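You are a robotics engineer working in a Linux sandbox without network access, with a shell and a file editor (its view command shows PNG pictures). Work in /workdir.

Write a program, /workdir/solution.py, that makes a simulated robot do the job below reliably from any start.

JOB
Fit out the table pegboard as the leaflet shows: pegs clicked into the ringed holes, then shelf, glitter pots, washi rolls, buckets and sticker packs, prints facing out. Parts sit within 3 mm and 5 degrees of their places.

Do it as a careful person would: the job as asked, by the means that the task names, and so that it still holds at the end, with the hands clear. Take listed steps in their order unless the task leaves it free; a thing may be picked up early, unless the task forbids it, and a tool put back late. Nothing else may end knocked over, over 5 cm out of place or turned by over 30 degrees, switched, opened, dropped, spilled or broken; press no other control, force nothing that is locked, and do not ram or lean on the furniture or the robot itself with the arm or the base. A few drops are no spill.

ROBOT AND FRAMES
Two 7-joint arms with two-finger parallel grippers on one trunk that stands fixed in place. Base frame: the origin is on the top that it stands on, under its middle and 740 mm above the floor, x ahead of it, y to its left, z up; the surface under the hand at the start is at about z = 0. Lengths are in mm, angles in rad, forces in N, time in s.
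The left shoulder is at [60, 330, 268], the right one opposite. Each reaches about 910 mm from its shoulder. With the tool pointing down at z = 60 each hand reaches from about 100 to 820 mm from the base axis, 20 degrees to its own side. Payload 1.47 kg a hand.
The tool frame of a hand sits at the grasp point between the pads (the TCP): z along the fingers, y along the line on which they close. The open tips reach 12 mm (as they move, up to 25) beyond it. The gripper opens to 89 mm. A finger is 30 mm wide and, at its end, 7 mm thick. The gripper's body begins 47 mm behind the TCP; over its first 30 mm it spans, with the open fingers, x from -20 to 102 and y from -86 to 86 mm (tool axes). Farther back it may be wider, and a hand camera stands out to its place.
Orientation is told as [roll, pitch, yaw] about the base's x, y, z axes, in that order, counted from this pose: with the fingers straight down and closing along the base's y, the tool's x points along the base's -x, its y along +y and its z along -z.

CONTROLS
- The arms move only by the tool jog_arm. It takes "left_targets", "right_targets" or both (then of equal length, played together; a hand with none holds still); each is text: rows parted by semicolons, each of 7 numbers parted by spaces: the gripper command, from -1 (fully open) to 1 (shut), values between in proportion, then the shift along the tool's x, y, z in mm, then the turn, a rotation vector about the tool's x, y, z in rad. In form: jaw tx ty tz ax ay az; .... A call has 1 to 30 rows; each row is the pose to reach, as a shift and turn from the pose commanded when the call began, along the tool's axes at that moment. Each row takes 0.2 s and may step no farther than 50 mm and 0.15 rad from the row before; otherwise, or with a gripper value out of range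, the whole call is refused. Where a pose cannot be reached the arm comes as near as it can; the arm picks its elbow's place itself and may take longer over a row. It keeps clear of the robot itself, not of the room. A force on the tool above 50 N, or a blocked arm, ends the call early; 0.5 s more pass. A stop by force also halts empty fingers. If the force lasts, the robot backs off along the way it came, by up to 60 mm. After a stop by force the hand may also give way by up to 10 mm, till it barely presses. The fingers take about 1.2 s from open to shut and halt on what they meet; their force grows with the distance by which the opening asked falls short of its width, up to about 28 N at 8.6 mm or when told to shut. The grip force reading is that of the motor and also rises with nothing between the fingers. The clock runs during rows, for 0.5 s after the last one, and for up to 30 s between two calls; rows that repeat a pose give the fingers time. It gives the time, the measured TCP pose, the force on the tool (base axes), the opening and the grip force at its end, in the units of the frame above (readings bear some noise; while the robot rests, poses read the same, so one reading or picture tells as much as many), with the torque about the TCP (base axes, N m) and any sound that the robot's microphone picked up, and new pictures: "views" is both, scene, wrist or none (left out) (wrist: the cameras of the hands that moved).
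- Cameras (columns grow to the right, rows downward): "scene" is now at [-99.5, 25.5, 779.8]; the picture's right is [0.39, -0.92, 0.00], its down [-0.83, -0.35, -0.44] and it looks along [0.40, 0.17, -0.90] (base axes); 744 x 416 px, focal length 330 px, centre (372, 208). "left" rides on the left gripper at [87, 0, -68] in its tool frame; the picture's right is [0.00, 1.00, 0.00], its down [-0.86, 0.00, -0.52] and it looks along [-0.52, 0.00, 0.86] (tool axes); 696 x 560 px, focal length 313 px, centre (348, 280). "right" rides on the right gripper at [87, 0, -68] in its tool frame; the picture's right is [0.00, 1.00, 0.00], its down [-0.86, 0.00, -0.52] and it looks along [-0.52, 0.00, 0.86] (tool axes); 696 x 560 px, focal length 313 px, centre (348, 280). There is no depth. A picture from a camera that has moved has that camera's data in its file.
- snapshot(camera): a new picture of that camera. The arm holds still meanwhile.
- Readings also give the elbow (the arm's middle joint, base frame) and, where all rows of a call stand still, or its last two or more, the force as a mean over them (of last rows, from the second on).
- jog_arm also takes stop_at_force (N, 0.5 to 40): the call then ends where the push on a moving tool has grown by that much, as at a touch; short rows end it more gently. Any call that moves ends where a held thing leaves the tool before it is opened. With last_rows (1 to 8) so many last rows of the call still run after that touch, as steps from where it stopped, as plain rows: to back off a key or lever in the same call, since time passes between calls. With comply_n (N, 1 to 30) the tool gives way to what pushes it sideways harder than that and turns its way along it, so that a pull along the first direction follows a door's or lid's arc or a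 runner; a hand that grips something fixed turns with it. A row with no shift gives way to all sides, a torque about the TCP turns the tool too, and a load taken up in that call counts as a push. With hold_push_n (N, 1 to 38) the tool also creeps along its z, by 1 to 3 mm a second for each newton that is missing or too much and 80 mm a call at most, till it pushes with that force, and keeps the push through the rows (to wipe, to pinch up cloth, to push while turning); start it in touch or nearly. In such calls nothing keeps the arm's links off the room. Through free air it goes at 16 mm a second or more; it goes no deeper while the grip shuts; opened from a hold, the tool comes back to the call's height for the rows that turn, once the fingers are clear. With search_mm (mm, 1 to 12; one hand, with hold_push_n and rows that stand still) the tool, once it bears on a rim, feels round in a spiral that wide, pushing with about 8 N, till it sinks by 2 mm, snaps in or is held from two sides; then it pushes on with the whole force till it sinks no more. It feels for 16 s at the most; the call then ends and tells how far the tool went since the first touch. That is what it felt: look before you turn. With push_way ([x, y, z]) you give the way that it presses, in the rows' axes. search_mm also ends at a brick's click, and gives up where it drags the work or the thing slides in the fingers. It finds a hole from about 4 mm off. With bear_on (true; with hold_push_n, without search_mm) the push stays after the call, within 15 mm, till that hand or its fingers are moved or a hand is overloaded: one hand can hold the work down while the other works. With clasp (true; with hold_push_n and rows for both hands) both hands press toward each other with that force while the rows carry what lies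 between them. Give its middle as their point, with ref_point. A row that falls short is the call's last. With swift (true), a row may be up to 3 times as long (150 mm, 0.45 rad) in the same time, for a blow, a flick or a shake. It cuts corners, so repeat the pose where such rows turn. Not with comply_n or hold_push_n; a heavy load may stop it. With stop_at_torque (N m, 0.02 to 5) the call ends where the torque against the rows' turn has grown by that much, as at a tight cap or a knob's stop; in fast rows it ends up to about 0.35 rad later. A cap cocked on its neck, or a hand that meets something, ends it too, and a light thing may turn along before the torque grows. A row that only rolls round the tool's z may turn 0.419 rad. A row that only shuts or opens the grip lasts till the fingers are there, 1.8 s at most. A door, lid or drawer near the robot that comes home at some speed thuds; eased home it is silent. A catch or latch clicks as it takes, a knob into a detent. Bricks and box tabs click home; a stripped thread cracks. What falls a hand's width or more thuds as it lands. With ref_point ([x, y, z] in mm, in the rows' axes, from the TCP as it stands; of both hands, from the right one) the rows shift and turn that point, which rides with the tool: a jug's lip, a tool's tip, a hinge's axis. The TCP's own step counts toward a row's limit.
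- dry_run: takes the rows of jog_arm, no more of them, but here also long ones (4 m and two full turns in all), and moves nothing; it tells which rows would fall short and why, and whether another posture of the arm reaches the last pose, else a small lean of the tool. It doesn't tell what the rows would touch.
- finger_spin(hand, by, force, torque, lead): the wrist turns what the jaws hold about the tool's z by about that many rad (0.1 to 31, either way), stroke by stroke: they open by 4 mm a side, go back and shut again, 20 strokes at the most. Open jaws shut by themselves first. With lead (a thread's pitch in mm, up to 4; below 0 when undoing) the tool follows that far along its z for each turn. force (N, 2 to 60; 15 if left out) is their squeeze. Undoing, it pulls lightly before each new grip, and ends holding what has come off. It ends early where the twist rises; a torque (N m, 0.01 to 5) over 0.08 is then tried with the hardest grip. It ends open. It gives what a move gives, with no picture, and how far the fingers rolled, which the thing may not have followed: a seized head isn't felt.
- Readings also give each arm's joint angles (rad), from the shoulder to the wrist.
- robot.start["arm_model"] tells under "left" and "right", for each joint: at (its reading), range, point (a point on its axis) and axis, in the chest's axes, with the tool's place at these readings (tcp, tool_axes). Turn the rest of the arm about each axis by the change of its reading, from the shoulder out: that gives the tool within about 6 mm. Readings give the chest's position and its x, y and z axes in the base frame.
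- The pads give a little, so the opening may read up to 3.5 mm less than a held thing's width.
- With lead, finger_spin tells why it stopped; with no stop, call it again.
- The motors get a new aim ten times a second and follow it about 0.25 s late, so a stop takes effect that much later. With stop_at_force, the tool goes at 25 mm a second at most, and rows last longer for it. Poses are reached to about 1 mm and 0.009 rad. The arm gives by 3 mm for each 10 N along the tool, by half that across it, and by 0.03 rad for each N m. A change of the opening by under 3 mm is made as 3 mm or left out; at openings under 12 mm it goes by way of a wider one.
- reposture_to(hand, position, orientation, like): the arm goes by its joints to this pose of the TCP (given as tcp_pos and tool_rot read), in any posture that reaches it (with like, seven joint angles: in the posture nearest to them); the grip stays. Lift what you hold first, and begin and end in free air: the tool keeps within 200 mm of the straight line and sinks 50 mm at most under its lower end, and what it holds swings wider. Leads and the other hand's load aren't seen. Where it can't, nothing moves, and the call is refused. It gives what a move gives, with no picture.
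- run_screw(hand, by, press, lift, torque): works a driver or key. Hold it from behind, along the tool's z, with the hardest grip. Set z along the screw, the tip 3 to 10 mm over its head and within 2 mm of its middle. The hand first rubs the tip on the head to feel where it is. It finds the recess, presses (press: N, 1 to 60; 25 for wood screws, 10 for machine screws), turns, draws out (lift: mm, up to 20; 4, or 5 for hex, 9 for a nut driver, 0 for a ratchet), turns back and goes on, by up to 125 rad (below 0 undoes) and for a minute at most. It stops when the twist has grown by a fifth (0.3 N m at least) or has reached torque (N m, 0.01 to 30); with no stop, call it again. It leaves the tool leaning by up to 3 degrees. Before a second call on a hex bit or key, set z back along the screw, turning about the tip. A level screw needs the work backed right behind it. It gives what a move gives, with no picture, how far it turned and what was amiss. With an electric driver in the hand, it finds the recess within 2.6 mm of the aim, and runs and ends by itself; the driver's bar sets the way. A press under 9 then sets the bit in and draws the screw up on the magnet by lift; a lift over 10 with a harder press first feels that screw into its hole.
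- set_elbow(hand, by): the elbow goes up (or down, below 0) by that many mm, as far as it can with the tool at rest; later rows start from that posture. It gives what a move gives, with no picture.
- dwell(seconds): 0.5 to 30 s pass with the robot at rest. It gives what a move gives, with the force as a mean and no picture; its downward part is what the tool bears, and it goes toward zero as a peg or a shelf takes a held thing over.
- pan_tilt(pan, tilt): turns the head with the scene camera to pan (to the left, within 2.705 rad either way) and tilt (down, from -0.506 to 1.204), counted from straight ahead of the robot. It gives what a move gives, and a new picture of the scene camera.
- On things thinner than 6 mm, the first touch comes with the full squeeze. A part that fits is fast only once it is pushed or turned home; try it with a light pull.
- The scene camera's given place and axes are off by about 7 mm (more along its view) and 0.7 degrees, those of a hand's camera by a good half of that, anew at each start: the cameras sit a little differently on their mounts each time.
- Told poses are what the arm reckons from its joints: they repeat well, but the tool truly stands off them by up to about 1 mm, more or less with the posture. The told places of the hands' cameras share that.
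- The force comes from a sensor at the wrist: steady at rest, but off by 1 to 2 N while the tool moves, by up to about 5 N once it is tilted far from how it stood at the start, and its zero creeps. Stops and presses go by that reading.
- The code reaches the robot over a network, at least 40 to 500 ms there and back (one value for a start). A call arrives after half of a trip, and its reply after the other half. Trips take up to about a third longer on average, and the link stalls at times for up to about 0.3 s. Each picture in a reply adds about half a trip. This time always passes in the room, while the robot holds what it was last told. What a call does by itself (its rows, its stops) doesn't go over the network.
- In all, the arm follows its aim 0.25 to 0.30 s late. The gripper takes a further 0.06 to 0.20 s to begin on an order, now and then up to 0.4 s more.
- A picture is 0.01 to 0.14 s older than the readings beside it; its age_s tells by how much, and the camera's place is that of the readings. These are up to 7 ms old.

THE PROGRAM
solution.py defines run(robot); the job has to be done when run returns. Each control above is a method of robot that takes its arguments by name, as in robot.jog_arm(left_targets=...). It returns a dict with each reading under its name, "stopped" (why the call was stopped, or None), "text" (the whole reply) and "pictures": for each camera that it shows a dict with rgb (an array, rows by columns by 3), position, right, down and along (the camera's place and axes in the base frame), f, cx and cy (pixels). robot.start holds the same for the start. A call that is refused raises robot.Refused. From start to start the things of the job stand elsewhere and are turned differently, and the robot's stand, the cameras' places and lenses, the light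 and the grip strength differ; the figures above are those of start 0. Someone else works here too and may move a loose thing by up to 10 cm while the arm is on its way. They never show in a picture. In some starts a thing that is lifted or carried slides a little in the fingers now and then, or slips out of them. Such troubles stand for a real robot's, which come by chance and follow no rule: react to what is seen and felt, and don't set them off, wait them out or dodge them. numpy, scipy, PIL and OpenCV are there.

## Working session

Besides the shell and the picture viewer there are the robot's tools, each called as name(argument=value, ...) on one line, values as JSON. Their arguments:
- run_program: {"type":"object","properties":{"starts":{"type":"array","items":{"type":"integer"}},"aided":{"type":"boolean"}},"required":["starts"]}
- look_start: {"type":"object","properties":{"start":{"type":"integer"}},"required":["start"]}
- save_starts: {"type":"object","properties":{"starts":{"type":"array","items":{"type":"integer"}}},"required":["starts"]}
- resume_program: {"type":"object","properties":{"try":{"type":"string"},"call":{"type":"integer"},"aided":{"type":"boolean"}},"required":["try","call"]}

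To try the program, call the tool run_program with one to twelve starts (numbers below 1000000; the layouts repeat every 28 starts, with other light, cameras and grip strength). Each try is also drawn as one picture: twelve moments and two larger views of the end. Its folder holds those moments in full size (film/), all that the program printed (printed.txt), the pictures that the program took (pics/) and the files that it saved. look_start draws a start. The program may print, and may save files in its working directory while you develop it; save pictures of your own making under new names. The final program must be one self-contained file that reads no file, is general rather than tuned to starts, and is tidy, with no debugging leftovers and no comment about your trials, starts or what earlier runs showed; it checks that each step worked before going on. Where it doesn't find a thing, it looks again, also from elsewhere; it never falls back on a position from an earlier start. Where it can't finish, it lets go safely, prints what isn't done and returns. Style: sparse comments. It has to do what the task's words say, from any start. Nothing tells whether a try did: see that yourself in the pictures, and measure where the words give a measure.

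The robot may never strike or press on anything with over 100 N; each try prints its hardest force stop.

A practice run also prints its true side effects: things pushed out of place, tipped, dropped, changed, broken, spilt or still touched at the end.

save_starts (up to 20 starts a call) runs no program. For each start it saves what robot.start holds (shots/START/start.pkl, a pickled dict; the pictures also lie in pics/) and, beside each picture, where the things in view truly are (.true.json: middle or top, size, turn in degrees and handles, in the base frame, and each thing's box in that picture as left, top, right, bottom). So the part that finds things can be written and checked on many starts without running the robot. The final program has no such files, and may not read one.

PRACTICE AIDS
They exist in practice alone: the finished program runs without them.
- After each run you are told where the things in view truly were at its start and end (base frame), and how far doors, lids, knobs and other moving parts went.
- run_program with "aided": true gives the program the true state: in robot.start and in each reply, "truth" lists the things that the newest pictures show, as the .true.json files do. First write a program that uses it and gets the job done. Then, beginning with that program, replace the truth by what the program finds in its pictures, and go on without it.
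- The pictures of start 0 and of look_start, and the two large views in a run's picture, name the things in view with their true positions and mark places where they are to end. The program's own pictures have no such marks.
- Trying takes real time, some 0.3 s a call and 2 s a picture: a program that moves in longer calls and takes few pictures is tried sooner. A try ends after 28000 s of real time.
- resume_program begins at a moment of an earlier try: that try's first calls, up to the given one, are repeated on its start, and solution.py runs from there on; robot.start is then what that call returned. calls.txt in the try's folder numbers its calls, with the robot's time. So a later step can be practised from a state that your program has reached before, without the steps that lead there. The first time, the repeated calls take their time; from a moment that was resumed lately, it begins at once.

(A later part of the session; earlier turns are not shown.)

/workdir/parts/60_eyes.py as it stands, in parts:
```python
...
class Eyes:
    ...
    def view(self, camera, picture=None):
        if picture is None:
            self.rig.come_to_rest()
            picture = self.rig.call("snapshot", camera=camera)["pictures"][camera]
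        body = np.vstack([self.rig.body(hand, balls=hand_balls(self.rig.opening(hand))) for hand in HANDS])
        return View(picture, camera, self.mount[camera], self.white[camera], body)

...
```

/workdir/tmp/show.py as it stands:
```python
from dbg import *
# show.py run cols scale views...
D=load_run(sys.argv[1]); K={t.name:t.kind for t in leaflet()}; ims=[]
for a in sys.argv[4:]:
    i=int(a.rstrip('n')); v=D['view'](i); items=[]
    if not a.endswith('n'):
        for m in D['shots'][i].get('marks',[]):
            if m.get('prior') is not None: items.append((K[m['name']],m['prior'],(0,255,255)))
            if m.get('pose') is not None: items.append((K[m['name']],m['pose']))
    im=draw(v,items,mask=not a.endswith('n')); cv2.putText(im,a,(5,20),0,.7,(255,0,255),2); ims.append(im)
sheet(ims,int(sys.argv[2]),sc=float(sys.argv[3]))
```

run_program(starts=[30,33,37,38,39,43,44,46], aided=true)

```text
start 30: the program ran to its end; ended at 858 s after 446 calls; force stops 0; side effects: pb pot blue is still touched; picture: runs/023_start30/film.png
truly, at the start (base frame, mm): pot shelf middle [202.0, 104.0, 15.0], turned 20.0 degrees; gold glitter pot middle [450.0, 115.0, 28.0], turned 90.0 degrees; pink glitter pot middle [310.0, 237.0, 28.0], turned 2.0 degrees; blue glitter pot middle [390.0, 114.0, 28.0], turned 90.0 degrees; black dotted washi roll middle [280.0, -360.0, 14.0], turned -146.0 degrees; pink dotted washi roll middle [153.0, -228.0, 8.0], turned -68.0 degrees; teal dotted washi roll middle [143.0, -441.0, 8.0], turned 96.0 degrees; teal mini bucket middle [366.0, -443.0, 54.0], turned 167.0 degrees; red mini bucket middle [345.0, -242.0, 54.0], turned 26.0 degrees; star sticker pack middle [445.0, -395.0, 53.0], turned -90.0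 degrees; dot sticker pack middle [445.0, -285.0, 53.0], turned -90.0 degrees; beech peg middle [354.0, 279.0, 49.0], turned 90.0 degrees; beech peg middle [355.0, 234.0, 49.0], turned 90.0 degrees; beech peg middle [355.0, 189.0, 49.0], turned 90.0 degrees; beech peg middle [399.0, 280.0, 49.0], turned 90.0 degrees; beech peg middle [400.0, 235.0, 49.0], turned 90.0 degrees
truly, at the end (base frame, mm): pot shelf middle [543.0, 70.0, 248.0], turned 90.0 degrees; gold glitter pot middle [450.0, 115.0, 28.0], turned 90.0 degrees; pink glitter pot middle [543.0, 70.0, 273.0], turned -177.0 degrees; blue glitter pot middle [175.0, 734.0, 434.0], turned 168.0 degrees; black dotted washi roll middle [280.0, -360.0, 14.0], turned -146.0 degrees; pink dotted washi roll middle [153.0, -228.0, 8.0], turned -68.0 degrees; teal dotted washi roll middle [143.0, -441.0, 8.0], turned 96.0 degrees; teal mini bucket middle [366.0, -443.0, 54.0], turned 167.0 degrees; red mini bucket middle [345.0, -242.0, 54.0], turned 26.0 degrees; star sticker pack middle [445.0, -395.0, 53.0], turned -90.0 degrees; dot sticker pack middle [445.0, -285.0, 53.0], turned -90.0 degrees; beech peg middle [551.0, 0.0, 100.0], turned 91.0 degrees; beech peg middle [551.0, 70.0, 100.0], turned 90.0 degrees; beech peg middle [551.0, 140.0, 100.0], turned 89.0 degrees; beech peg middle [550.0, 140.0, 239.0], turned -98.0 degrees; beech peg middle [546.0, -281.0, 170.0], turned -89.0 degrees
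TROUBLE gold pot it is not where it was
TROUBLE blue pot the recess was not found

start 33: the program ran to its end; ended at 818 s after 416 calls; force stops 0; side effects: none; picture: runs/023_start33/film.png
truly, at the start (base frame, mm): pot shelf middle [240.0, 512.0, 16.0], turned 114.0 degrees; gold glitter pot middle [445.0, 385.0, 28.0], turned 134.0 degrees; pink glitter pot middle [325.0, 350.0, 28.0], turned 93.0 degrees; blue glitter pot middle [385.0, 353.0, 28.0], turned 93.0 degrees; black dotted washi roll middle [257.0, -218.0, 14.0], turned 90.0 degrees; pink dotted washi roll middle [110.0, -201.0, 8.0], turned -113.0 degrees; teal dotted washi roll middle [259.0, -70.0, 14.0], turned 84.0 degrees; teal mini bucket middle [312.0, -143.0, 54.0], turned -166.0 degrees; red mini bucket middle [395.0, -49.0, 54.0], turned 92.0 degrees; star sticker pack middle [445.0, -195.0, 53.0], turned -90.0 degrees; dot sticker pack middle [445.0, -85.0, 53.0], turned -90.0 degrees; beech peg middle [341.0, 516.0, 49.0], turned 93.0 degrees; beech peg middle [344.0, 471.0, 49.0], turned 93.0 degrees; beech peg middle [346.0, 426.0, 49.0], turned 93.0 degrees; beech peg middle [386.0, 518.0, 49.0], turned 93.0 degrees; beech peg middle [389.0, 473.0, 49.0], turned 93.0 degrees
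truly, at the end (base frame, mm): pot shelf middle [197.0, 205.0, 17.0], turned 59.0 degrees; gold glitter pot middle [446.0, 385.0, 28.0], turned 134.0 degrees; pink glitter pot middle [421.0, 358.0, 28.0], turned -77.0 degrees; blue glitter pot middle [385.0, 353.0, 28.0], turned 93.0 degrees; black dotted washi roll middle [545.0, 341.0, 90.0], turned 89.0 degrees; pink dotted washi roll middle [543.0, 270.0, 91.0], turned 91.0 degrees; teal dotted washi roll middle [545.0, 201.0, 90.0], turned 83.0 degrees; teal mini bucket middle [312.0, -143.0, 54.0], turned -167.0 degrees; red mini bucket middle [395.0, -49.0, 54.0], turned 92.0 degrees; star sticker pack middle [445.0, -195.0, 53.0], turned -90.0 degrees; dot sticker pack middle [546.0, -80.0, 274.0], turned -90.0 degrees; beech peg middle [551.0, 200.0, 100.0], turned -92.0 degrees; beech peg middle [551.0, 270.0, 100.0], turned -112.0 degrees; beech peg middle [551.0, 340.0, 100.0], turned 93.0 degrees; beech peg middle [388.0, 473.0, 49.0], turned 93.0 degrees; beech peg middle [551.0, 60.0, 170.0], turned 91.0 degrees
TROUBLE peg 5 it is not where it was
TROUBLE peg 6 it is not where it was
   !! the left arm did not get through (stopped in row 14 (left hand): the held thing left the tool; the commanded pose is now the measured one) [47.42  0.71] call 272
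TROUBLE shelf the left arm did not get through (stopped in row 14 (left hand): the held thing left the tool; the commanded pose is now the measured one)
TROUBLE teal bucket the fingers missed it
TROUBLE red bucket the fingers missed it
TROUBLE star pack it is not where it was

start 37: the program ran to its end; ended at 1105 s after 577 calls; force stops 0; side effects: pb pack dot is still touched; picture: runs/023_start37/film.png
truly, at the start (base frame, mm): pot shelf middle [160.0, 617.0, 15.0], turned -36.0 degrees; gold glitter pot middle [301.0, 605.0, 28.0], turned 83.0 degrees; pink glitter pot middle [367.0, 535.0, 28.0], turned 122.0 degrees; blue glitter pot middle [445.0, 529.0, 28.0], turned 46.0 degrees; black dotted washi roll middle [289.0, 95.0, 14.0], turned 133.0 degrees; pink dotted washi roll middle [111.0, 133.0, 8.0], turned 44.0 degrees; teal dotted washi roll middle [101.0, 16.0, 8.0], turned -142.0 degrees; teal mini bucket middle [377.0, 49.0, 54.0], turned 101.0 degrees; red mini bucket middle [378.0, 138.0, 54.0], turned -33.0 degrees; star sticker pack middle [445.0, 5.0, 53.0], turned -90.0 degrees; dot sticker pack middle [445.0, 115.0, 53.0], turned -90.0 degrees; beech peg middle [320.0, 708.0, 49.0], turned 101.0 degrees; beech peg middle [329.0, 664.0, 49.0], turned 101.0 degrees; beech peg middle [338.0, 620.0, 49.0], turned 101.0 degrees; beech peg middle [364.0, 717.0, 49.0], turned 101.0 degrees; beech peg middle [373.0, 673.0, 49.0], turned 101.0 degrees
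truly, at the end (base frame, mm): pot shelf middle [542.0, 469.0, 248.0], turned -90.0 degrees; gold glitter pot middle [541.0, 410.0, 273.0], turned -128.0 degrees; pink glitter pot middle [540.0, 470.0, 273.0], turned -138.0 degrees; blue glitter pot middle [542.0, 530.0, 273.0], turned 95.0 degrees; black dotted washi roll middle [542.0, 540.0, 91.0], turned -89.0 degrees; pink dotted washi roll middle [542.0, 470.0, 91.0], turned -88.0 degrees; teal dotted washi roll middle [542.0, 401.0, 91.0], turned -91.0 degrees; teal mini bucket middle [378.0, 49.0, 54.0], turned 101.0 degrees; red mini bucket middle [379.0, 138.0, 54.0], turned -33.0 degrees; star sticker pack middle [546.0, 260.0, 275.0], turned -90.0 degrees; dot sticker pack middle [157.0, 727.0, 389.0], turned 27.0 degrees; beech peg middle [551.0, 400.0, 100.0], turned -91.0 degrees; beech peg middle [551.0, 470.0, 100.0], turned 90.0 degrees; beech peg middle [551.0, 540.0, 100.0], turned 89.0 degrees; beech peg middle [551.0, 260.0, 170.0], turned 90.0 degrees; beech peg middle [551.0, 120.0, 310.0], turned 89.0 degrees
TROUBLE peg 5 it is not where it was
TROUBLE teal bucket the fingers missed it
TROUBLE red bucket the fingers missed it
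TROUBLE dot pack the left arm does not take the posture

start 38: the program ran to its end; ended at 1224 s after 557 calls; force stops 0; side effects: none; picture: runs/023_start38/film.png
truly, at the start (base frame, mm): pot shelf middle [233.0, 624.0, 15.0], turned -64.0 degrees; gold glitter pot middle [458.0, 436.0, 28.0], turned 87.0 degrees; pink glitter pot middle [306.0, 486.0, 28.0], turned -115.0 degrees; blue glitter pot middle [398.0, 439.0, 28.0], turned 87.0 degrees; black dotted washi roll middle [136.0, -160.0, 8.0], turned -45.0 degrees; pink dotted washi roll middle [237.0, 42.0, 14.0], turned -152.0 degrees; teal dotted washi roll middle [124.0, 59.0, 8.0], turned 129.0 degrees; teal mini bucket middle [386.0, -106.0, 54.0], turned -152.0 degrees; red mini bucket middle [350.0, 31.0, 54.0], turned -23.0 degrees; star sticker pack middle [445.0, -95.0, 53.0], turned -90.0 degrees; dot sticker pack middle [445.0, 15.0, 53.0], turned -90.0 degrees; beech peg middle [373.0, 606.0, 49.0], turned 86.0 degrees; beech peg middle [370.0, 561.0, 49.0], turned 86.0 degrees; beech peg middle [367.0, 516.0, 49.0], turned 86.0 degrees; beech peg middle [417.0, 603.0, 49.0], turned 86.0 degrees; beech peg middle [415.0, 559.0, 49.0], turned 86.0 degrees
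truly, at the end (base frame, mm): pot shelf middle [544.0, 369.0, 249.0], turned -91.0 degrees; gold glitter pot middle [544.0, 429.0, 273.0], turned 177.0 degrees; pink glitter pot middle [544.0, 369.0, 273.0], turned 49.0 degrees; blue glitter pot middle [544.0, 309.0, 273.0], turned -35.0 degrees; black dotted washi roll middle [559.0, 167.0, 22.0], turned -88.0 degrees; pink dotted washi roll middle [521.0, 438.0, 8.0], turned 97.0 degrees; teal dotted washi roll middle [542.0, 300.0, 90.0], turned -97.0 degrees; teal mini bucket middle [387.0, -106.0, 54.0], turned -150.0 degrees; red mini bucket middle [344.0, 30.0, 54.0], turned -21.0 degrees; star sticker pack middle [546.0, 159.0, 274.0], turned -91.0 degrees; dot sticker pack middle [440.0, 17.0, 53.0], turned -88.0 degrees; beech peg middle [544.0, 299.0, 99.0], turned -88.0 degrees; beech peg middle [551.0, 20.0, 170.0], turned 91.0 degrees; beech peg middle [551.0, 160.0, 170.0], turned -90.0 degrees; beech peg middle [551.0, 20.0, 310.0], turned -89.0 degrees; beech peg middle [551.0, 160.0, 309.0], turned 88.0 degrees
TROUBLE peg 1 it is not where it was
TROUBLE peg 2 it is not where it was
TROUBLE teal bucket the fingers missed it
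TROUBLE red bucket the fingers missed it
TROUBLE dot pack it is not where it was

start 39: the program ran to its end; ended at 1237 s after 579 calls; force stops 0; side effects: none; picture: runs/023_start39/film.png
truly, at the start (base frame, mm): pot shelf middle [194.0, 515.0, 15.0], turned 27.0 degrees; gold glitter pot middle [441.0, 459.0, 28.0], turned -153.0 degrees; pink glitter pot middle [355.0, 407.0, 28.0], turned 70.0 degrees; blue glitter pot middle [402.0, 421.0, 28.0], turned 103.0 degrees; black dotted washi roll middle [257.0, -118.0, 14.0], turned 90.0 degrees; pink dotted washi roll middle [99.0, -57.0, 8.0], turned -179.0 degrees; teal dotted washi roll middle [127.0, 67.0, 8.0], turned -135.0 degrees; teal mini bucket middle [325.0, -92.0, 54.0], turned -177.0 degrees; red mini bucket middle [360.0, -19.0, 54.0], turned -95.0 degrees; star sticker pack middle [445.0, -95.0, 53.0], turned -90.0 degrees; dot sticker pack middle [445.0, 15.0, 53.0], turned -90.0 degrees; beech peg middle [331.0, 574.0, 49.0], turned 103.0 degrees; beech peg middle [341.0, 530.0, 49.0], turned 103.0 degrees; beech peg middle [352.0, 486.0, 49.0], turned 103.0 degrees; beech peg middle [375.0, 584.0, 49.0], turned 103.0 degrees; beech peg middle [385.0, 540.0, 49.0], turned 103.0 degrees
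truly, at the end (base frame, mm): pot shelf middle [543.0, 370.0, 249.0], turned 92.0 degrees; gold glitter pot middle [545.0, 310.0, 273.0], turned -37.0 degrees; pink glitter pot middle [542.0, 371.0, 273.0], turned -125.0 degrees; blue glitter pot middle [541.0, 431.0, 273.0], turned -166.0 degrees; black dotted washi roll middle [542.0, 440.0, 90.0], turned -89.0 degrees; pink dotted washi roll middle [544.0, 370.0, 91.0], turned -86.0 degrees; teal dotted washi roll middle [543.0, 299.0, 90.0], turned -88.0 degrees; teal mini bucket middle [323.0, -92.0, 54.0], turned -176.0 degrees; red mini bucket middle [360.0, -21.0, 54.0], turned -95.0 degrees; star sticker pack middle [445.0, -95.0, 53.0], turned -90.0 degrees; dot sticker pack middle [546.0, 21.0, 274.0], turned -90.0 degrees; beech peg middle [551.0, 300.0, 100.0], turned -90.0 degrees; beech peg middle [551.0, 370.0, 100.0], turned -90.0 degrees; beech peg middle [551.0, 440.0, 100.0], turned 89.0 degrees; beech peg middle [385.0, 540.0, 49.0], turned 103.0 degrees; beech peg middle [551.0, 160.0, 170.0], turned -90.0 degrees
TROUBLE peg 5 it is not where it was
TROUBLE teal bucket the fingers missed it
TROUBLE red bucket the fingers missed it
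TROUBLE star pack it is not where it was

start 43: the program ran to its end; ended at 1271 s after 554 calls; force stops 0; side effects: none; picture: runs/023_start43/film.png
truly, at the start (base frame, mm): pot shelf middle [253.0, 557.0, 16.0], turned 98.0 degrees; gold glitter pot middle [459.0, 400.0, 28.0], turned 78.0 degrees; pink glitter pot middle [307.0, 415.0, 28.0], turned -26.0 degrees; blue glitter pot middle [380.0, 457.0, 28.0], turned 167.0 degrees; black dotted washi roll middle [129.0, 3.0, 8.0], turned 140.0 degrees; pink dotted washi roll middle [277.0, 3.0, 14.0], turned -117.0 degrees; teal dotted washi roll middle [133.0, -116.0, 8.0], turned -113.0 degrees; teal mini bucket middle [348.0, -116.0, 54.0], turned -109.0 degrees; red mini bucket middle [371.0, 3.0, 54.0], turned 29.0 degrees; star sticker pack middle [445.0, -95.0, 53.0], turned -90.0 degrees; dot sticker pack middle [445.0, 15.0, 53.0], turned -90.0 degrees; beech peg middle [360.0, 590.0, 49.0], turned 90.0 degrees; beech peg middle [360.0, 545.0, 49.0], turned 90.0 degrees; beech peg middle [360.0, 500.0, 49.0], turned 90.0 degrees; beech peg middle [405.0, 590.0, 49.0], turned 90.0 degrees; beech peg middle [405.0, 545.0, 49.0], turned 90.0 degrees
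truly, at the end (base frame, mm): pot shelf middle [546.0, 370.0, 249.0], turned -89.0 degrees; gold glitter pot middle [459.0, 400.0, 28.0], turned 78.0 degrees; blue glitter pot middle [380.0, 457.0, 28.0], turned 167.0 degrees; black dotted washi roll middle [542.0, 440.0, 91.0], turned -90.0 degrees; pink dotted washi roll middle [543.0, 369.0, 91.0], turned 89.0 degrees; teal dotted washi roll middle [543.0, 300.0, 91.0], turned -87.0 degrees; teal mini bucket middle [348.0, -116.0, 54.0], turned -109.0 degrees; red mini bucket middle [372.0, 4.0, 54.0], turned 29.0 degrees; star sticker pack middle [445.0, -95.0, 53.0], turned -90.0 degrees; dot sticker pack middle [445.0, 15.0, 53.0], turned -90.0 degrees; beech peg middle [551.0, 300.0, 100.0], turned -89.0 degrees; beech peg middle [551.0, 370.0, 100.0], turned 90.0 degrees; beech peg middle [551.0, 440.0, 100.0], turned 89.0 degrees; beech peg middle [551.0, 20.0, 170.0], turned 91.0 degrees; beech peg middle [551.0, 160.0, 170.0], turned -89.0 degrees; beech peg middle [551.0, 20.0, 310.0], turned 90.0 degrees
TROUBLE gold pot it is not where it was
TROUBLE pink pot it is not where it was
TROUBLE blue pot it is not where it was
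TROUBLE teal bucket it is not where it was
TROUBLE red bucket the fingers missed it
TROUBLE star pack no way to pick it up
TROUBLE dot pack no way to pick it up

start 44: the program ran to its end; ended at 1075 s after 573 calls; force stops 0; side effects: none; picture: runs/023_start44/film.png
truly, at the start (base frame, mm): pot shelf middle [229.0, 492.0, 15.0], turned -151.0 degrees; gold glitter pot middle [436.0, 321.0, 28.0], turned -74.0 degrees; pink glitter pot middle [309.0, 349.0, 28.0], turned 47.0 degrees; blue glitter pot middle [383.0, 351.0, 28.0], turned 84.0 degrees; black dotted washi roll middle [86.0, -198.0, 8.0], turned 141.0 degrees; pink dotted washi roll middle [156.0, -79.0, 8.0], turned 5.0 degrees; teal dotted washi roll middle [252.0, -221.0, 14.0], turned 154.0 degrees; teal mini bucket middle [399.0, -113.0, 54.0], turned 90.0 degrees; red mini bucket middle [360.0, -31.0, 54.0], turned -62.0 degrees; star sticker pack middle [452.0, -183.0, 53.0], turned -89.0 degrees; dot sticker pack middle [450.0, -73.0, 53.0], turned -89.0 degrees; beech peg middle [366.0, 519.0, 49.0], turned 84.0 degrees; beech peg middle [361.0, 474.0, 49.0], turned 84.0 degrees; beech peg middle [356.0, 429.0, 49.0], turned 84.0 degrees; beech peg middle [411.0, 514.0, 49.0], turned 84.0 degrees; beech peg middle [406.0, 469.0, 49.0], turned 84.0 degrees
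truly, at the end (base frame, mm): pot shelf middle [543.0, 271.0, 248.0], turned -89.0 degrees; gold glitter pot middle [544.0, 212.0, 273.0], turned -117.0 degrees; pink glitter pot middle [542.0, 272.0, 273.0], turned -1.0 degrees; blue glitter pot middle [541.0, 331.0, 273.0], turned 177.0 degrees; black dotted washi roll middle [543.0, 340.0, 90.0], turned 88.0 degrees; pink dotted washi roll middle [543.0, 270.0, 91.0], turned -91.0 degrees; teal dotted washi roll middle [543.0, 199.0, 90.0], turned 92.0 degrees; teal mini bucket middle [396.0, -113.0, 54.0], turned 81.0 degrees; red mini bucket middle [360.0, -31.0, 54.0], turned -62.0 degrees; star sticker pack middle [452.0, -183.0, 53.0], turned -89.0 degrees; dot sticker pack middle [546.0, -80.0, 274.0], turned -91.0 degrees; beech peg middle [551.0, 200.0, 100.0], turned -91.0 degrees; beech peg middle [551.0, 270.0, 100.0], turned -90.0 degrees; beech peg middle [551.0, 340.0, 100.0], turned 92.0 degrees; beech peg middle [551.0, -80.0, 170.0], turned -90.0 degrees; beech peg middle [551.0, 60.0, 170.0], turned -89.0 degrees
TROUBLE teal bucket the fingers missed it
TROUBLE red bucket the fingers missed it
TROUBLE star pack it is not where it was

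start 46: the program ran to its end; ended at 903 s after 453 calls; force stops 0; side effects: none; picture: runs/023_start46/film.png
truly, at the start (base frame, mm): pot shelf middle [158.0, 67.0, 16.0], turned -10.0 degrees; gold glitter pot middle [367.0, 38.0, 28.0], turned 78.0 degrees; pink glitter pot middle [253.0, 152.0, 28.0], turned -126.0 degrees; blue glitter pot middle [304.0, 64.0, 28.0], turned 172.0 degrees; black dotted washi roll middle [208.0, -398.0, 14.0], turned -112.0 degrees; pink dotted washi roll middle [207.0, -312.0, 14.0], turned 90.0 degrees; teal mini bucket middle [332.0, -434.0, 54.0], turned 130.0 degrees; red mini bucket middle [315.0, -302.0, 54.0], turned -12.0 degrees; star sticker pack middle [395.0, -445.0, 53.0], turned -90.0 degrees; dot sticker pack middle [395.0, -335.0, 53.0], turned -90.0 degrees; beech peg middle [308.0, 219.0, 49.0], turned 78.0 degrees; beech peg middle [299.0, 175.0, 49.0], turned 78.0 degrees; beech peg middle [289.0, 131.0, 49.0], turned 78.0 degrees; beech peg middle [352.0, 210.0, 49.0], turned 78.0 degrees; beech peg middle [343.0, 166.0, 49.0], turned 78.0 degrees; beech peg middle [333.0, 122.0, 49.0], turned 78.0 degrees
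truly, at the end (base frame, mm): pot shelf middle [158.0, 67.0, 16.0], turned -10.0 degrees; gold glitter pot middle [367.0, 38.0, 28.0], turned 78.0 degrees; pink glitter pot middle [253.0, 152.0, 28.0], turned -126.0 degrees; blue glitter pot middle [304.0, 64.0, 28.0], turned 172.0 degrees; black dotted washi roll middle [494.0, 89.0, 91.0], turned 90.0 degrees; pink dotted washi roll middle [491.0, 20.0, 91.0], turned 89.0 degrees; teal dotted washi roll middle [491.0, -50.0, 90.0], turned 89.0 degrees; teal mini bucket middle [279.0, -428.0, 54.0], turned 124.0 degrees; red mini bucket middle [315.0, -302.0, 54.0], turned -12.0 degrees; star sticker pack middle [395.0, -445.0, 53.0], turned -90.0 degrees; dot sticker pack middle [496.0, -329.0, 275.0], turned -91.0 degrees; beech peg middle [501.0, -330.0, 310.0], turned 88.0 degrees; beech peg middle [501.0, 90.0, 240.0], turned 91.0 degrees; beech peg middle [500.0, -50.0, 99.0], turned 89.0 degrees; beech peg middle [501.0, -190.0, 310.0], turned -89.0 degrees; beech peg middle [500.0, -330.0, 170.0], turned -88.0 degrees
TROUBLE peg 7 it is not where it was
TROUBLE shelf the right arm does not take the posture
TROUBLE teal bucket it is not where it was
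TROUBLE red bucket the fingers missed it
TROUBLE star pack it is not where it was
```

```bash
cd /workdir
for s in 30 33 37 38 39 43 44 46; do echo == $s; grep '>>>' runs/023_start$s/log.txt | grep -E 'survey|False|TROUBLE|dropped|stopped' | cut -c5-200; done
```

```text
== 30
survey 114.1 [574.35 -69.7   99.84] []
  confirm gold pot v53 False L0.58 moved [0. 0. 0.] est-true [-1.1 -1.2 -0.2] yaw 90.0 tilt 0
TROUBLE gold pot it is not where it was
TROUBLE blue pot the recess was not found
== 33
survey 109.5 [575.47 129.09  99.73] []
  confirm peg 5 v27 False L0.21 moved [ 0.4 -0.6 -0. ] est-true [-0.8  0.2 -0.5] yaw 93.0 tilt 0
TROUBLE peg 5 it is not where it was
  confirm peg 6 v28 False L0.24 moved [-0.   0.3  0. ] est-true [-0.3  0.5 -0.7] yaw 93.0 tilt 0
TROUBLE peg 6 it is not where it was
TROUBLE shelf the left arm did not get through (stopped in row 14 (left hand): the held thing left the tool; the commanded pose is now the measured one)
dropped view 43 [{'name': 'pot shelf', 'centre': [261.0, 238.0, 17.0], 'size': [190.0, 54.0, 23.0], 'yaw': 61.0, 'tilt': 4, 'foot_top_z': [0.0, 35.0]}]
dropped view 44 [{'name': 'pot shelf', 'centre': [261.0, 238.0, 17.0], 'size': [190.0, 54.0, 23.0], 'yaw': 61.0, 'tilt': 4, 'foot_top_z': [0.0, 35.0]}]
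TROUBLE teal bucket the fingers missed it
TROUBLE red bucket the fingers missed it
  confirm star pack v59 False L0.35 moved [0. 0. 0.] est-true [ 3.4 -2.1  0.3] yaw -90.0 tilt 7
TROUBLE star pack it is not where it was
== 37
survey 109.8 [574.67 330.88 100.09] []
  confirm peg 5 v27 False L0.18 moved [0.3 0.3 0. ] est-true [-0.4 -0.7 -0.1] yaw 101.0 tilt 0
TROUBLE peg 5 it is not where it was
TROUBLE teal bucket the fingers missed it
TROUBLE red bucket the fingers missed it
TROUBLE dot pack the left arm does not take the posture
== 38
survey 150.9 [573.62 230.38  99.98] []
  confirm peg 1 v11 False L0.14 moved [-1.2  1.2 -0. ] est-true [-3.3  1.2 -0.6] yaw 86.0 tilt 0
TROUBLE peg 1 it is not where it was
  confirm peg 2 v12 False L0.17 moved [-0.1  0.3 -0. ] est-true [-2.7  1.3 -0.7] yaw 86.0 tilt 0
TROUBLE peg 2 it is not where it was
TROUBLE teal bucket the fingers missed it
TROUBLE red bucket the fingers missed it
  confirm dot pack v77 False L0.41 moved [0. 0. 0.] est-true [ 2.7 -2.3  0.6] yaw -88.0 tilt 7
TROUBLE dot pack it is not where it was
== 39
survey 199.9 [574.33 229.66 100.05] []
  confirm peg 5 v29 False L0.15 moved [-0.6 -0.   0. ] est-true [-0.5  0.5 -0.3] yaw 103.0 tilt 0
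TROUBLE peg 5 it is not where it was
TROUBLE teal bucket the fingers missed it
TROUBLE red bucket the fingers missed it
  confirm star pack v78 False L0.44 moved [0. 0. 0.] est-true [-0.1 -0.2 -0.7] yaw -90.0 tilt 7
TROUBLE star pack it is not where it was
== 43
survey 423.2 [576.47 229.95 100.12] ['star pack', 'dot pack']
  confirm gold pot v61 False L0.50 moved [0. 0. 0.] est-true [ 2.1 -1.3 -6.1] yaw 78.0 tilt 0
TROUBLE gold pot it is not where it was
  confirm pink pot v62 False L0.46 moved [0. 0. 0.] est-true [-0.2 -0.9 -5.9] yaw -26.0 tilt 0
TROUBLE pink pot it is not where it was
  confirm blue pot v63 False L0.43 moved [0. 0. 0.] est-true [ 0.7 -0.1 -5.7] yaw 167.0 tilt 0
TROUBLE blue pot it is not where it was
  confirm teal bucket v76 False L0.49 moved [0. 0. 0.] est-true [1.6 0.2 0.1] yaw -109.0 tilt 0
TROUBLE teal bucket it is not where it was
TROUBLE red bucket the fingers missed it
TROUBLE star pack no way to pick it up
TROUBLE dot pack no way to pick it up
== 44
survey 109.3 [575.9  131.37 100.17] []
TROUBLE teal bucket the fingers missed it
TROUBLE red bucket the fingers missed it
  confirm star pack v79 False L0.35 moved [0. 0. 0.] est-true [ 2.9  1.5 -0. ] yaw -89.0 tilt 7
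TROUBLE star pack it is not where it was
== 46
survey 117.0 [ 525.31 -120.46  100.08] []
  confirm peg 7 v35 False L0.19 moved [-0.5 -0.8 -0. ] -
TROUBLE peg 7 it is not where it was
TROUBLE shelf the right arm does not take the posture
  confirm teal bucket v56 False L0.08 moved [0. 0. 0.] est-true [55.5 -4.1 -0.2] yaw 122.0 tilt 1
TROUBLE teal bucket it is not where it was
  feel stopped True [ -7.8 -15.8  20.9] [0.  0.8 2.6]
TROUBLE red bucket the fingers missed it
  confirm star pack v58 False L0.30 moved [0. 0. 0.] est-true [ 4.3 -2.  -0. ] yaw -90.0 tilt 7
TROUBLE star pack it is not where it was
```

```bash
cd /workdir && cat > tmp/ev.py <<'E'
import sys,re
# ev.py run : table of events per part
import glob
for d in sorted(glob.glob(f'runs/{sys.argv[1]}_start*')):
    o=[];cur=None
    for l in open(d+'/log.txt'):
        if not l.startswith('>>>'): continue
        l=l[4:].rstrip()
        if not l.startswith(' '): cur=' '.join(l.split()[:2]); continue
        m=re.search(r'^  (\w+).*? v(\d+).*est-true \[(.*?)\] yaw (\S+) tilt (\S+)',l)
        if m and m[1] in('lifted','measure'):
            e=[float(x) for x in m[3].split()]
            if sum(x*x for x in e)**.5>3: o.append(f'{cur} {m[1][0]}{m[2]} {e} t{m[5]}')
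        if 'seat' in l and 'snap' not in l: o.append(f'{cur} {l.strip()[:60]}')
        if 'peck' in l: o.append(f'{cur} {l.strip()[:26]}')
    print(d, ' | '.join(o))
E
python3 tmp/ev.py 023; grep -A14 '>>> teal bucket' runs/023_start44/log.txt | cut -c1-260 | tail -9
```

```text
runs/023_start30 peg 5 seat [-3.8 -2.7 -1.1] [-19.3   4.   -2.5] [] | peg 9 seat [-4.  -3.2 -1.9] [-19.9   4.2  -2.2] [] | pink pot peck 1 [ 0.5 -0.1 -0. ] [1 | blue pot m60 [-4.2, -0.9, 0.0] t1
runs/023_start33 peg 9 seat [-3.9 -5.1  5.7] [-18.5  -0.6   0.2] [] | teal roll m55 [-2.8, 1.6, -1.3] t91
runs/023_start37 gold pot peck 1 [ 0.4  1.  -0.4] [- | pink pot peck 1 [0.  0.5 0.1] [-0.2 | blue pot peck 1 [0.6 0.4 0.6] [-0.1
runs/023_start38 peg 3 l14 [0.5, 4.3, 0.2] t0 | peg 3 m15 [-0.3, -3.2, -0.6] t90 | peg 3 seat [-5.8 -6.8 -0.9] [-19.6   0.8  -0.9] [] | gold pot peck 1 [ 0.1 -0.3  0. ] [- | pink pot peck 1 [-0.7  0.  -0.9] [- | blue pot peck 1 [ 0.1 -0.2 -0.4] [-
runs/023_start39 peg 1 l14 [-0.9, -0.5, 5.4] t0 | peg 1 m15 [-5.0, 0.1, -0.0] t90 | gold pot l53 [0.1, 0.7, -6.1] t1 | gold pot peck 1 [-0.2 -0.5 -0.3] [- | pink pot peck 1 [-0.3  0.3 -0.7] [- | blue pot peck 1 [0.5 0.4 0.4] [-0.4
runs/023_start43 peg 1 l20 [1.1, -0.7, -5.7] t1 | peg 1 m21 [6.6, -1.0, -0.4] t89 | peg 2 l24 [0.1, -0.2, -6.5] t0 | peg 2 m25 [6.4, -0.9, 0.3] t90 | peg 3 l28 [0.8, -0.2, -7.0] t1 | peg 3 m29 [6.7, -1.1, -0.7] t90 | peg 5 l36 [0.9, -0.3, -6.6] t1 | peg 5 m37 [6.2, -0.9, -0.1] t90 | peg 6 l40 [0.4, -0.2, -6.4] t0 | peg 6 m41 [6.6, -0.5, 0.8] t90
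runs/023_start44 gold pot peck 1 [ 0.6  0.3 -0.8] [  | pink pot peck 1 [-0.1 -0.1 -0.2] [  | blue pot peck 1 [ 0.1  0.2 -0.2] [0
runs/023_start46 teal roll m54 [2.5, 2.9, 3.4] t89
#523 jog_arm {'left_targets': 8, 'stop_at_force': 7.0} t=993.6 [] l:[389.5, -114.5, 54.4] F[0.2, 0.4, 1.2] w69.2 q[1.26, 0.531, -0.131, 1.958, -0.942, 0.815, -0.976]
#524 jog_arm {'left_targets': 2, 'stop_at_force': 7.0} t=994.6 [] l:[392.4, -113.6, 52.4] F[0.8, 0.3, 1.2] w69.2 q[1.25, 0.538, -0.129, 1.951, -0.934, 0.81, -0.983]
#525 jog_arm {'left_targets': 3} t=996.5 [] l:[392.4, -113.7, 52.6] F[0.8, 0.3, 2.0] w52.4 q[1.25, 0.538, -0.129, 1.951, -0.932, 0.81, -0.983]
#526 jog_arm {'left_targets': 2} t=997.9 [] l:[392.3, -113.7, 52.6] F[0.7, 0.3, 1.2] w69.9 q[1.25, 0.538, -0.129, 1.951, -0.932, 0.81, -0.983]
#527 jog_arm {'left_targets': 5} t=999.5 [] l:[345.3, -127.5, 108.9] F[0.6, 0.6, 1.1] w69.9 q[1.309, 0.405, -0.068, 1.97, -0.866, 0.96, -1.012]
>>> TROUBLE teal bucket the fingers missed it
>>> red bucket t1000 #527 left cost 1.2
#528 jog_arm {'left_targets': 1} t=1000.6 [] l:[345.4, -127.8, 109.1] F[0.6, 0.5, 0.9] w69.9 q[1.309, 0.407, -0.068, 1.969, -0.864, 0.962, -1.014]
#529 jog_arm {'left_targets': 20} t=1005.4 [] l:[319.3, -64.7, 103.6] F[1.0, 0.8, 1.0] w69.9 q[1.597, 0.407, -0.264, 2.08, -0.88, 1.152, 1.086]
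```

```bash
cd /workdir && grep -E '>>>.*(bucket|pack)' runs/023_start44/log.txt runs/023_start37/log.txt| cut -c15-170; grep -A22 '>>> dot pack' runs/023_start44/log.txt | grep '>>>' | cut -c1-150; python3 tmp/show.py runs/023_start44 2 1 77 78 79 80
```

```text
44/log.txt:>>> teal bucket t981 #518 left cost 5.5
44/log.txt:>>>   confirm teal bucket v77 True L0.66 moved [0.4 0.3 0. ] est-true [0.7 1.7 0.3] yaw 90.0 tilt 0
44/log.txt:>>> TROUBLE teal bucket the fingers missed it
44/log.txt:>>> red bucket t1000 #527 left cost 1.2
44/log.txt:>>>   confirm red bucket v78 True L0.67 moved [-0.5 -1.5  0. ] est-true [-0.   0.7  0.3] yaw -62.0 tilt 0
44/log.txt:>>> TROUBLE red bucket the fingers missed it
44/log.txt:>>> star pack t1023 #540 left cost 3.7
44/log.txt:>>>   confirm star pack v79 False L0.35 moved [0. 0. 0.] est-true [ 2.9  1.5 -0. ] yaw -89.0 tilt 7
44/log.txt:>>> TROUBLE star pack it is not where it was
44/log.txt:>>> dot pack t1030 #544 left cost 3.2
44/log.txt:>>>   confirm dot pack v80 True L0.52 moved [-0.6 -0.8  0.8] est-true [0.  1.2 0.6] yaw -89.0 tilt 7
37/log.txt:>>> teal bucket t966 #499 left cost 5.7
37/log.txt:>>>   confirm teal bucket v74 True L0.68 moved [-0.4 -0.9  0.1] est-true [-1.   0.1  0.2] yaw 101.0 tilt 0
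37/log.txt:>>> TROUBLE teal bucket the fingers missed it
37/log.txt:>>> red bucket t993 #511 left cost 6.9
37/log.txt:>>>   confirm red bucket v75 True L0.65 moved [ 0.9 -0.4  0. ] est-true [0.3 0.6 0.2] yaw -34.0 tilt 0
37/log.txt:>>> TROUBLE red bucket the fingers missed it
37/log.txt:>>> star pack t1018 #523 left cost 2.6
37/log.txt:>>>   confirm star pack v76 True L0.46 moved [ 0.1  0.6 -0.2] est-true [ 0.2  1.5 -0.2] yaw -90.0 tilt 7
37/log.txt:>>> dot pack t1058 #547 left cost 3.0
37/log.txt:>>>   confirm dot pack v80 True L0.49 moved [ 0.7 -0.2  0. ] est-true [-1.5 -0.2  3.1] yaw -90.0 tilt 7
37/log.txt:>>> TROUBLE dot pack the left arm does not take the posture
>>> dot pack t1030 #544 left cost 3.2
>>>   confirm dot pack v80 True L0.52 moved [-0.6 -0.8  0.8] est-true [0.  1.2 0.6] yaw -89.0 tilt 7
>>>   lifted v81 w 4.0 est-true [0.9 1.2 0.4] yaw -89.0 tilt 7
>>>   sighted [-0.4 -0.2 -0.2] board [575.2 131. ] 29
>>>   measure v82 slide [-1.  -0.3 -0.7 -0.1  0.8 -0.2] w 4.0 est-true [-0.2  1.6  1.1] yaw -91.0 tilt 13
```

View /workdir/tmp/m0.png

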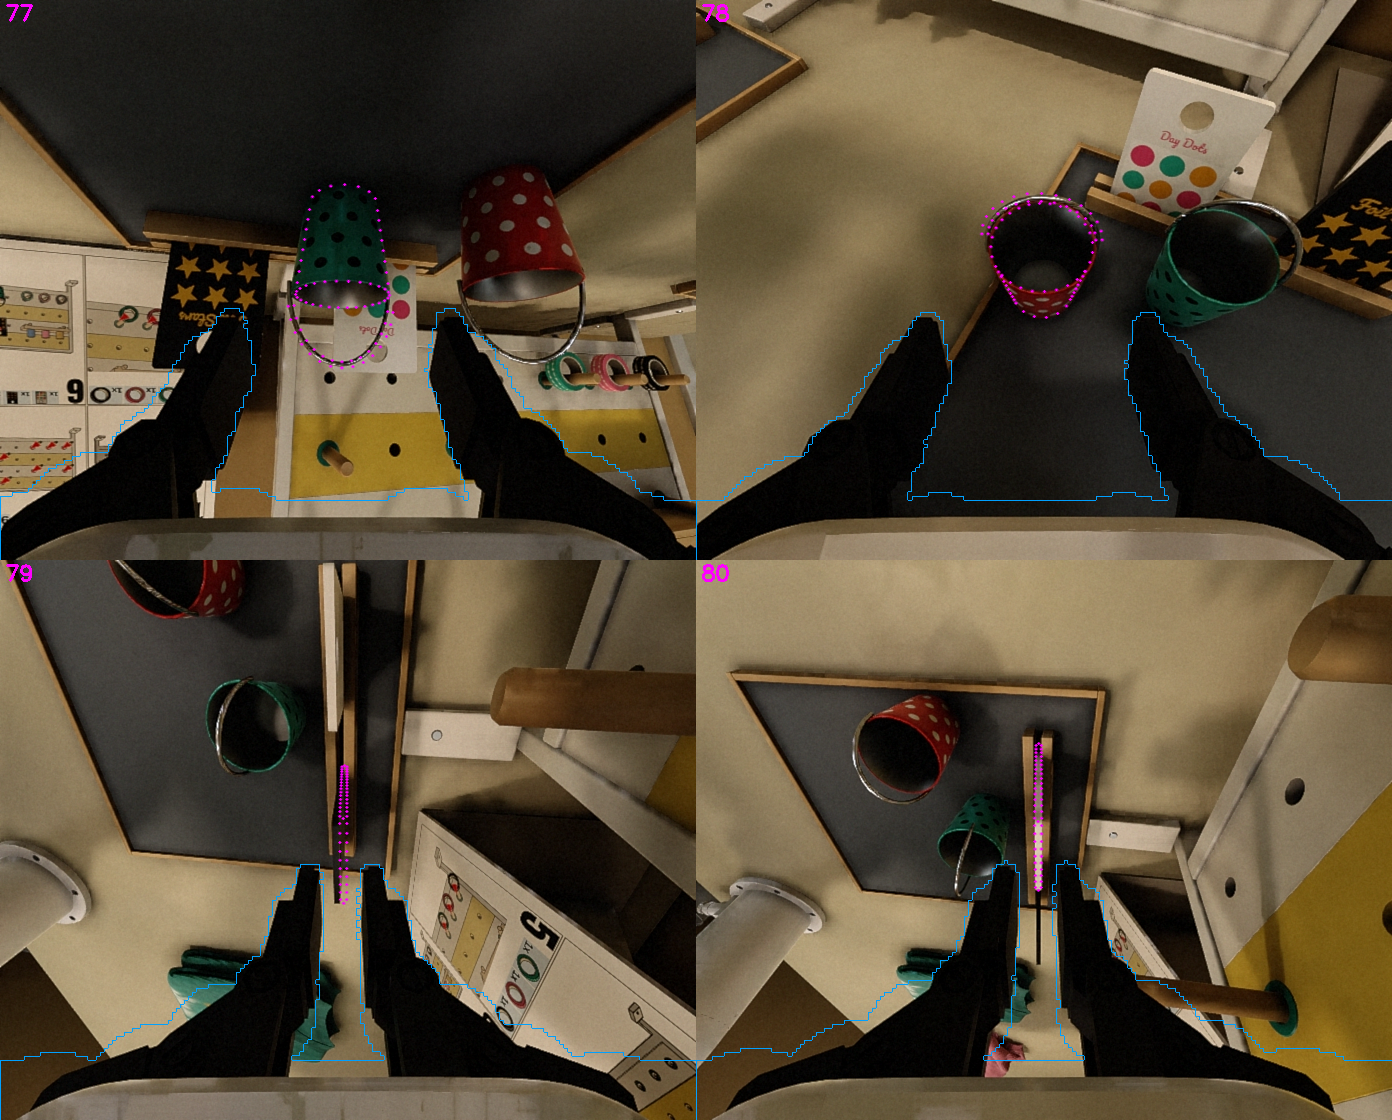

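```bash
cd /workdir && cat > tmp/tl.py <<'E'
import sys,re
# tl.py run 'marker' before after : compact log
L=open(f'runs/{sys.argv[1]}/log.txt').read().split('\n')
i=[k for k,l in enumerate(L) if sys.argv[2] in l][int(sys.argv[5]) if len(sys.argv)>5 else 0]
for l in L[max(i-int(sys.argv[3]),0):i+int(sys.argv[4])+1]:
    if 'dwell' in l[:12] or 'snapshot' in l[:16]: continue
    l=re.sub(r"'position': \[.*?\], 'orientation': \[.*?\], ","",l)
    l=re.sub(r'(-?\d+\.\d\d)\d+',r'\1',l).replace("'",'').replace('_targets','').replace('jog_arm ','').replace(', ',' ')
    print(l[:300])
E
python3 tmp/tl.py 023_start37 'TROUBLE dot pack' 16 0; echo; python3 tmp/tl.py 023_start46 'TROUBLE shelf' 14 0; grep -c reposture runs/023*/log.txt; grep -h '^!!' runs/023*/log.txt | cut -c1-150 | sort | uniq -c | sort -rn | head
```

```text
>>>   lifted v81 w 4.0 est-true [ 0.2 -0.2  2.7] yaw -90.0 tilt 8
#560 {left: 7} t=1078.0 [] l:[468.7 75.4 279.7] F[-0.3 -0.3 -0.1] w4.0 q[0.93 0.06 -0.25 1.82 -0.27 1.34 -0.83]
#561 reposture_to {hand: left like: [1.15 0.07 -0.48 1.82 -0.24 1.33 -0.85]} t=1079.1 [] l:[469.5 75.7 279.4] F[-0.4 -0.3 0.0] w4.0 q[0.93 0.07 -0.25 1.82 -0.27 1.34 -0.83]
#562 {left: 2} t=1080.2 [] l:[477.4 82.5 308.3] F[-0.4 -0.3 0.1] w4.0 q[0.92 0.01 -0.26 1.80 -0.28 1.33 -0.83]
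#563 reposture_to {hand: left like: [1.20 0.02 -0.53 1.80 -0.28 1.33 -0.83]} t=1081.3 [] l:[476.6 81.8 308.2] F[-0.5 -0.3 0.2] w4.0 q[0.92 0.01 -0.25 1.81 -0.28 1.33 -0.83]
#564 {left: 2} t=1082.4 [] l:[484.2 89.1 335.5] F[-0.3 -0.3 -0.5] w4.0 q[0.91 -0.01 -0.25 1.78 -0.31 1.34 -0.82]
#565 reposture_to {hand: left like: [1.24 -0.02 -0.58 1.79 -0.32 1.34 -0.81]} t=1083.5 [] l:[484.3 89.3 335.9] F[-0.3 -0.4 0.0] w4.0 q[0.91 -0.02 -0.25 1.79 -0.31 1.34 -0.82]
#566 {left: 5} t=1085.5 [] l:[475.5 64.8 326.9] F[-0.8 -0.5 0.1] w4.0 q[0.93 -0.01 -0.22 1.81 -0.31 1.29 -0.78]
#567 reposture_to {hand: left like: [1.24 -0.01 -0.53 1.81 -0.32 1.29 -0.77]} t=1086.6 [] l:[476.3 65.1 326.6] F[-0.3 -0.6 0.0] w4.0 q[0.93 -0.01 -0.22 1.81 -0.31 1.29 -0.78]
#568 {left: 5} t=1088.4 [] l:[483.3 89.2 335.5] F[-0.3 -0.4 0.0] w4.0 q[0.90 -0.03 -0.24 1.80 -0.31 1.33 -0.81]
#569 reposture_to {hand: left like: [1.24 -0.02 -0.58 1.79 -0.32 1.34 -0.81]} t=1089.6 [] l:[484.4 89.4 335.8] F[-0.4 -0.5 0.1] w4.0 q[0.89 -0.02 -0.24 1.79 -0.31 1.34 -0.81]
#570 {left: 6} t=1091.6 [] l:[483.4 89.7 335.2] F[-0.3 -0.4 0.1] w4.0 q[0.88 -0.02 -0.22 1.79 -0.31 1.33 -0.82]
#571 reposture_to {hand: left like: [1.24 -0.02 -0.58 1.79 -0.32 1.34 -0.81]} t=1092.8 [] l:[483.2 89.3 335.9] F[-0.4 -0.4 0.1] w4.0 q[0.88 -0.02 -0.22 1.79 -0.31 1.33 -0.82]
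>>> TROUBLE dot pack the left arm does not take the posture

#284 reposture_to {hand: left like: [-1.3 -0.15 -0.0 1.55 -0.0 1.7 2.2]} t=561.9 [] l:[172.1 733.4 456.8] F[1.1 0.1 -0.2] w27.7 q[-1.25 -0.15 -0.04 1.55 -0.00 1.7 2.20]
#285 {right: 1} t=563.2 [] r:[172.2 -733.6 456.7] F[0.3 0.6 -1.2] w70.0 q[-1.21 -0.15 -0.07 1.55 -0.01 1.7 -2.18]
#286 {right: 12} t=566.5 [] r:[348.8 -462.5 382.5] F[0.5 0.6 -1.2] w70.0 q[-0.83 -0.39 0.29 1.93 0.11 1.75 -2.22]
#287 reposture_to {hand: right like: [-0.35 -0.37 -0.07 1.93 -0.00 1.74 -2.08]} t=568.0 [] r:[349.3 -463.2 382.8] F[0.3 0.6 -1.3] w70.0 q[-0.32 -0.37 -0.09 1.93 -0.01 1.74 -2.07]
#288 {right: 11} t=570.9 [] r:[361.5 -188.4 274.0] F[0.4 0.8 -1.4] w70.0 q[0.02 -0.36 0.35 2.21 0.10 1.44 -2.04]
#289 reposture_to {hand: right like: [0.53 -0.33 -0.08 2.21 -0.02 1.43 -1.90]} t=572.3 [] r:[362.0 -188.6 273.5] F[0.4 0.7 -1.3] w70.0 q[0.53 -0.33 -0.08 2.22 -0.02 1.43 -1.90]
#290 {right: 11} t=575.2 [] r:[195.7 59.5 116.9] F[0.3 0.4 -1.3] w70.0 q[0.89 -0.02 0.34 2.41 -0.01 0.74 -1.72]
#291 reposture_to {hand: right like: [1.41 -0.01 -0.17 2.41 -0.03 0.74 -1.70]} t=576.6 [] r:[196.8 60.5 115.8] F[0.5 0.4 -1.4] w70.0 q[0.89 -0.01 0.34 2.41 -0.02 0.73 -1.70]
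#292 {right: 5} t=578.4 [] r:[196.6 59.3 113.9] F[0.3 0.6 -1.4] w70.0 q[0.89 -0.01 0.34 2.42 -0.02 0.73 -1.70]
#293 reposture_to {hand: right like: [1.41 -0.01 -0.17 2.41 -0.03 0.73 -1.70]} t=579.8 [] r:[197.0 60.1 113.9] F[0.5 0.7 -1.4] w70.0 q[0.89 -0.01 0.34 2.41 -0.03 0.73 -1.70]
#294 {right: 5} t=581.6 [] r:[196.7 59.8 112.5] F[0.4 0.6 -1.4] w70.0 q[0.89 -0.01 0.34 2.42 -0.03 0.72 -1.70]
#295 reposture_to {hand: right like: [1.41 -0.01 -0.17 2.41 -0.03 0.73 -1.70]} t=583.0 [] r:[196.9 59.9 113.6] F[0.3 0.6 -1.5] w70.0 q[0.89 -0.01 0.34 2.41 -0.03 0.73 -1.70]
#296 {right: 5} t=584.8 [] r:[196.9 59.9 113.6] F[0.2 0.5 -1.4] w70.0 q[0.89 -0.01 0.34 2.41 -0.03 0.73 -1.70]
#297 reposture_to {hand: right like: [1.41 -0.01 -0.17 2.41 -0.03 0.73 -1.70]} t=586.2 [] r:[196.9 59.9 113.6] F[0.3 0.6 -1.5] w70.0 q[0.89 -0.01 0.34 2.41 -0.03 0.73 -1.70]
>>> TROUBLE shelf the right arm does not take the posture
runs/023_start30/log.txt:46
runs/023_start33/log.txt:42
runs/023_start37/log.txt:62
runs/023_start38/log.txt:67
runs/023_start39/log.txt:66
runs/023_start43/log.txt:78
runs/023_start44/log.txt:58
runs/023_start46/log.txt:63
      1 !! reposture_to was refused: it found no way there; nothing moved {'hand': 'right', 'position': [432.5145936988471, 8.013437892275576, 181.79224816067
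      1 !! reposture_to was refused: it found no way there; nothing moved {'hand': 'left', 'position': [372.09840721373655, 76.45240209845258, 184.16989589407
      1 !! reposture_to was refused: it found no way there; nothing moved {'hand': 'left', 'position': [332.22768136463156, -52.53364581361071, 220.1686412413
```

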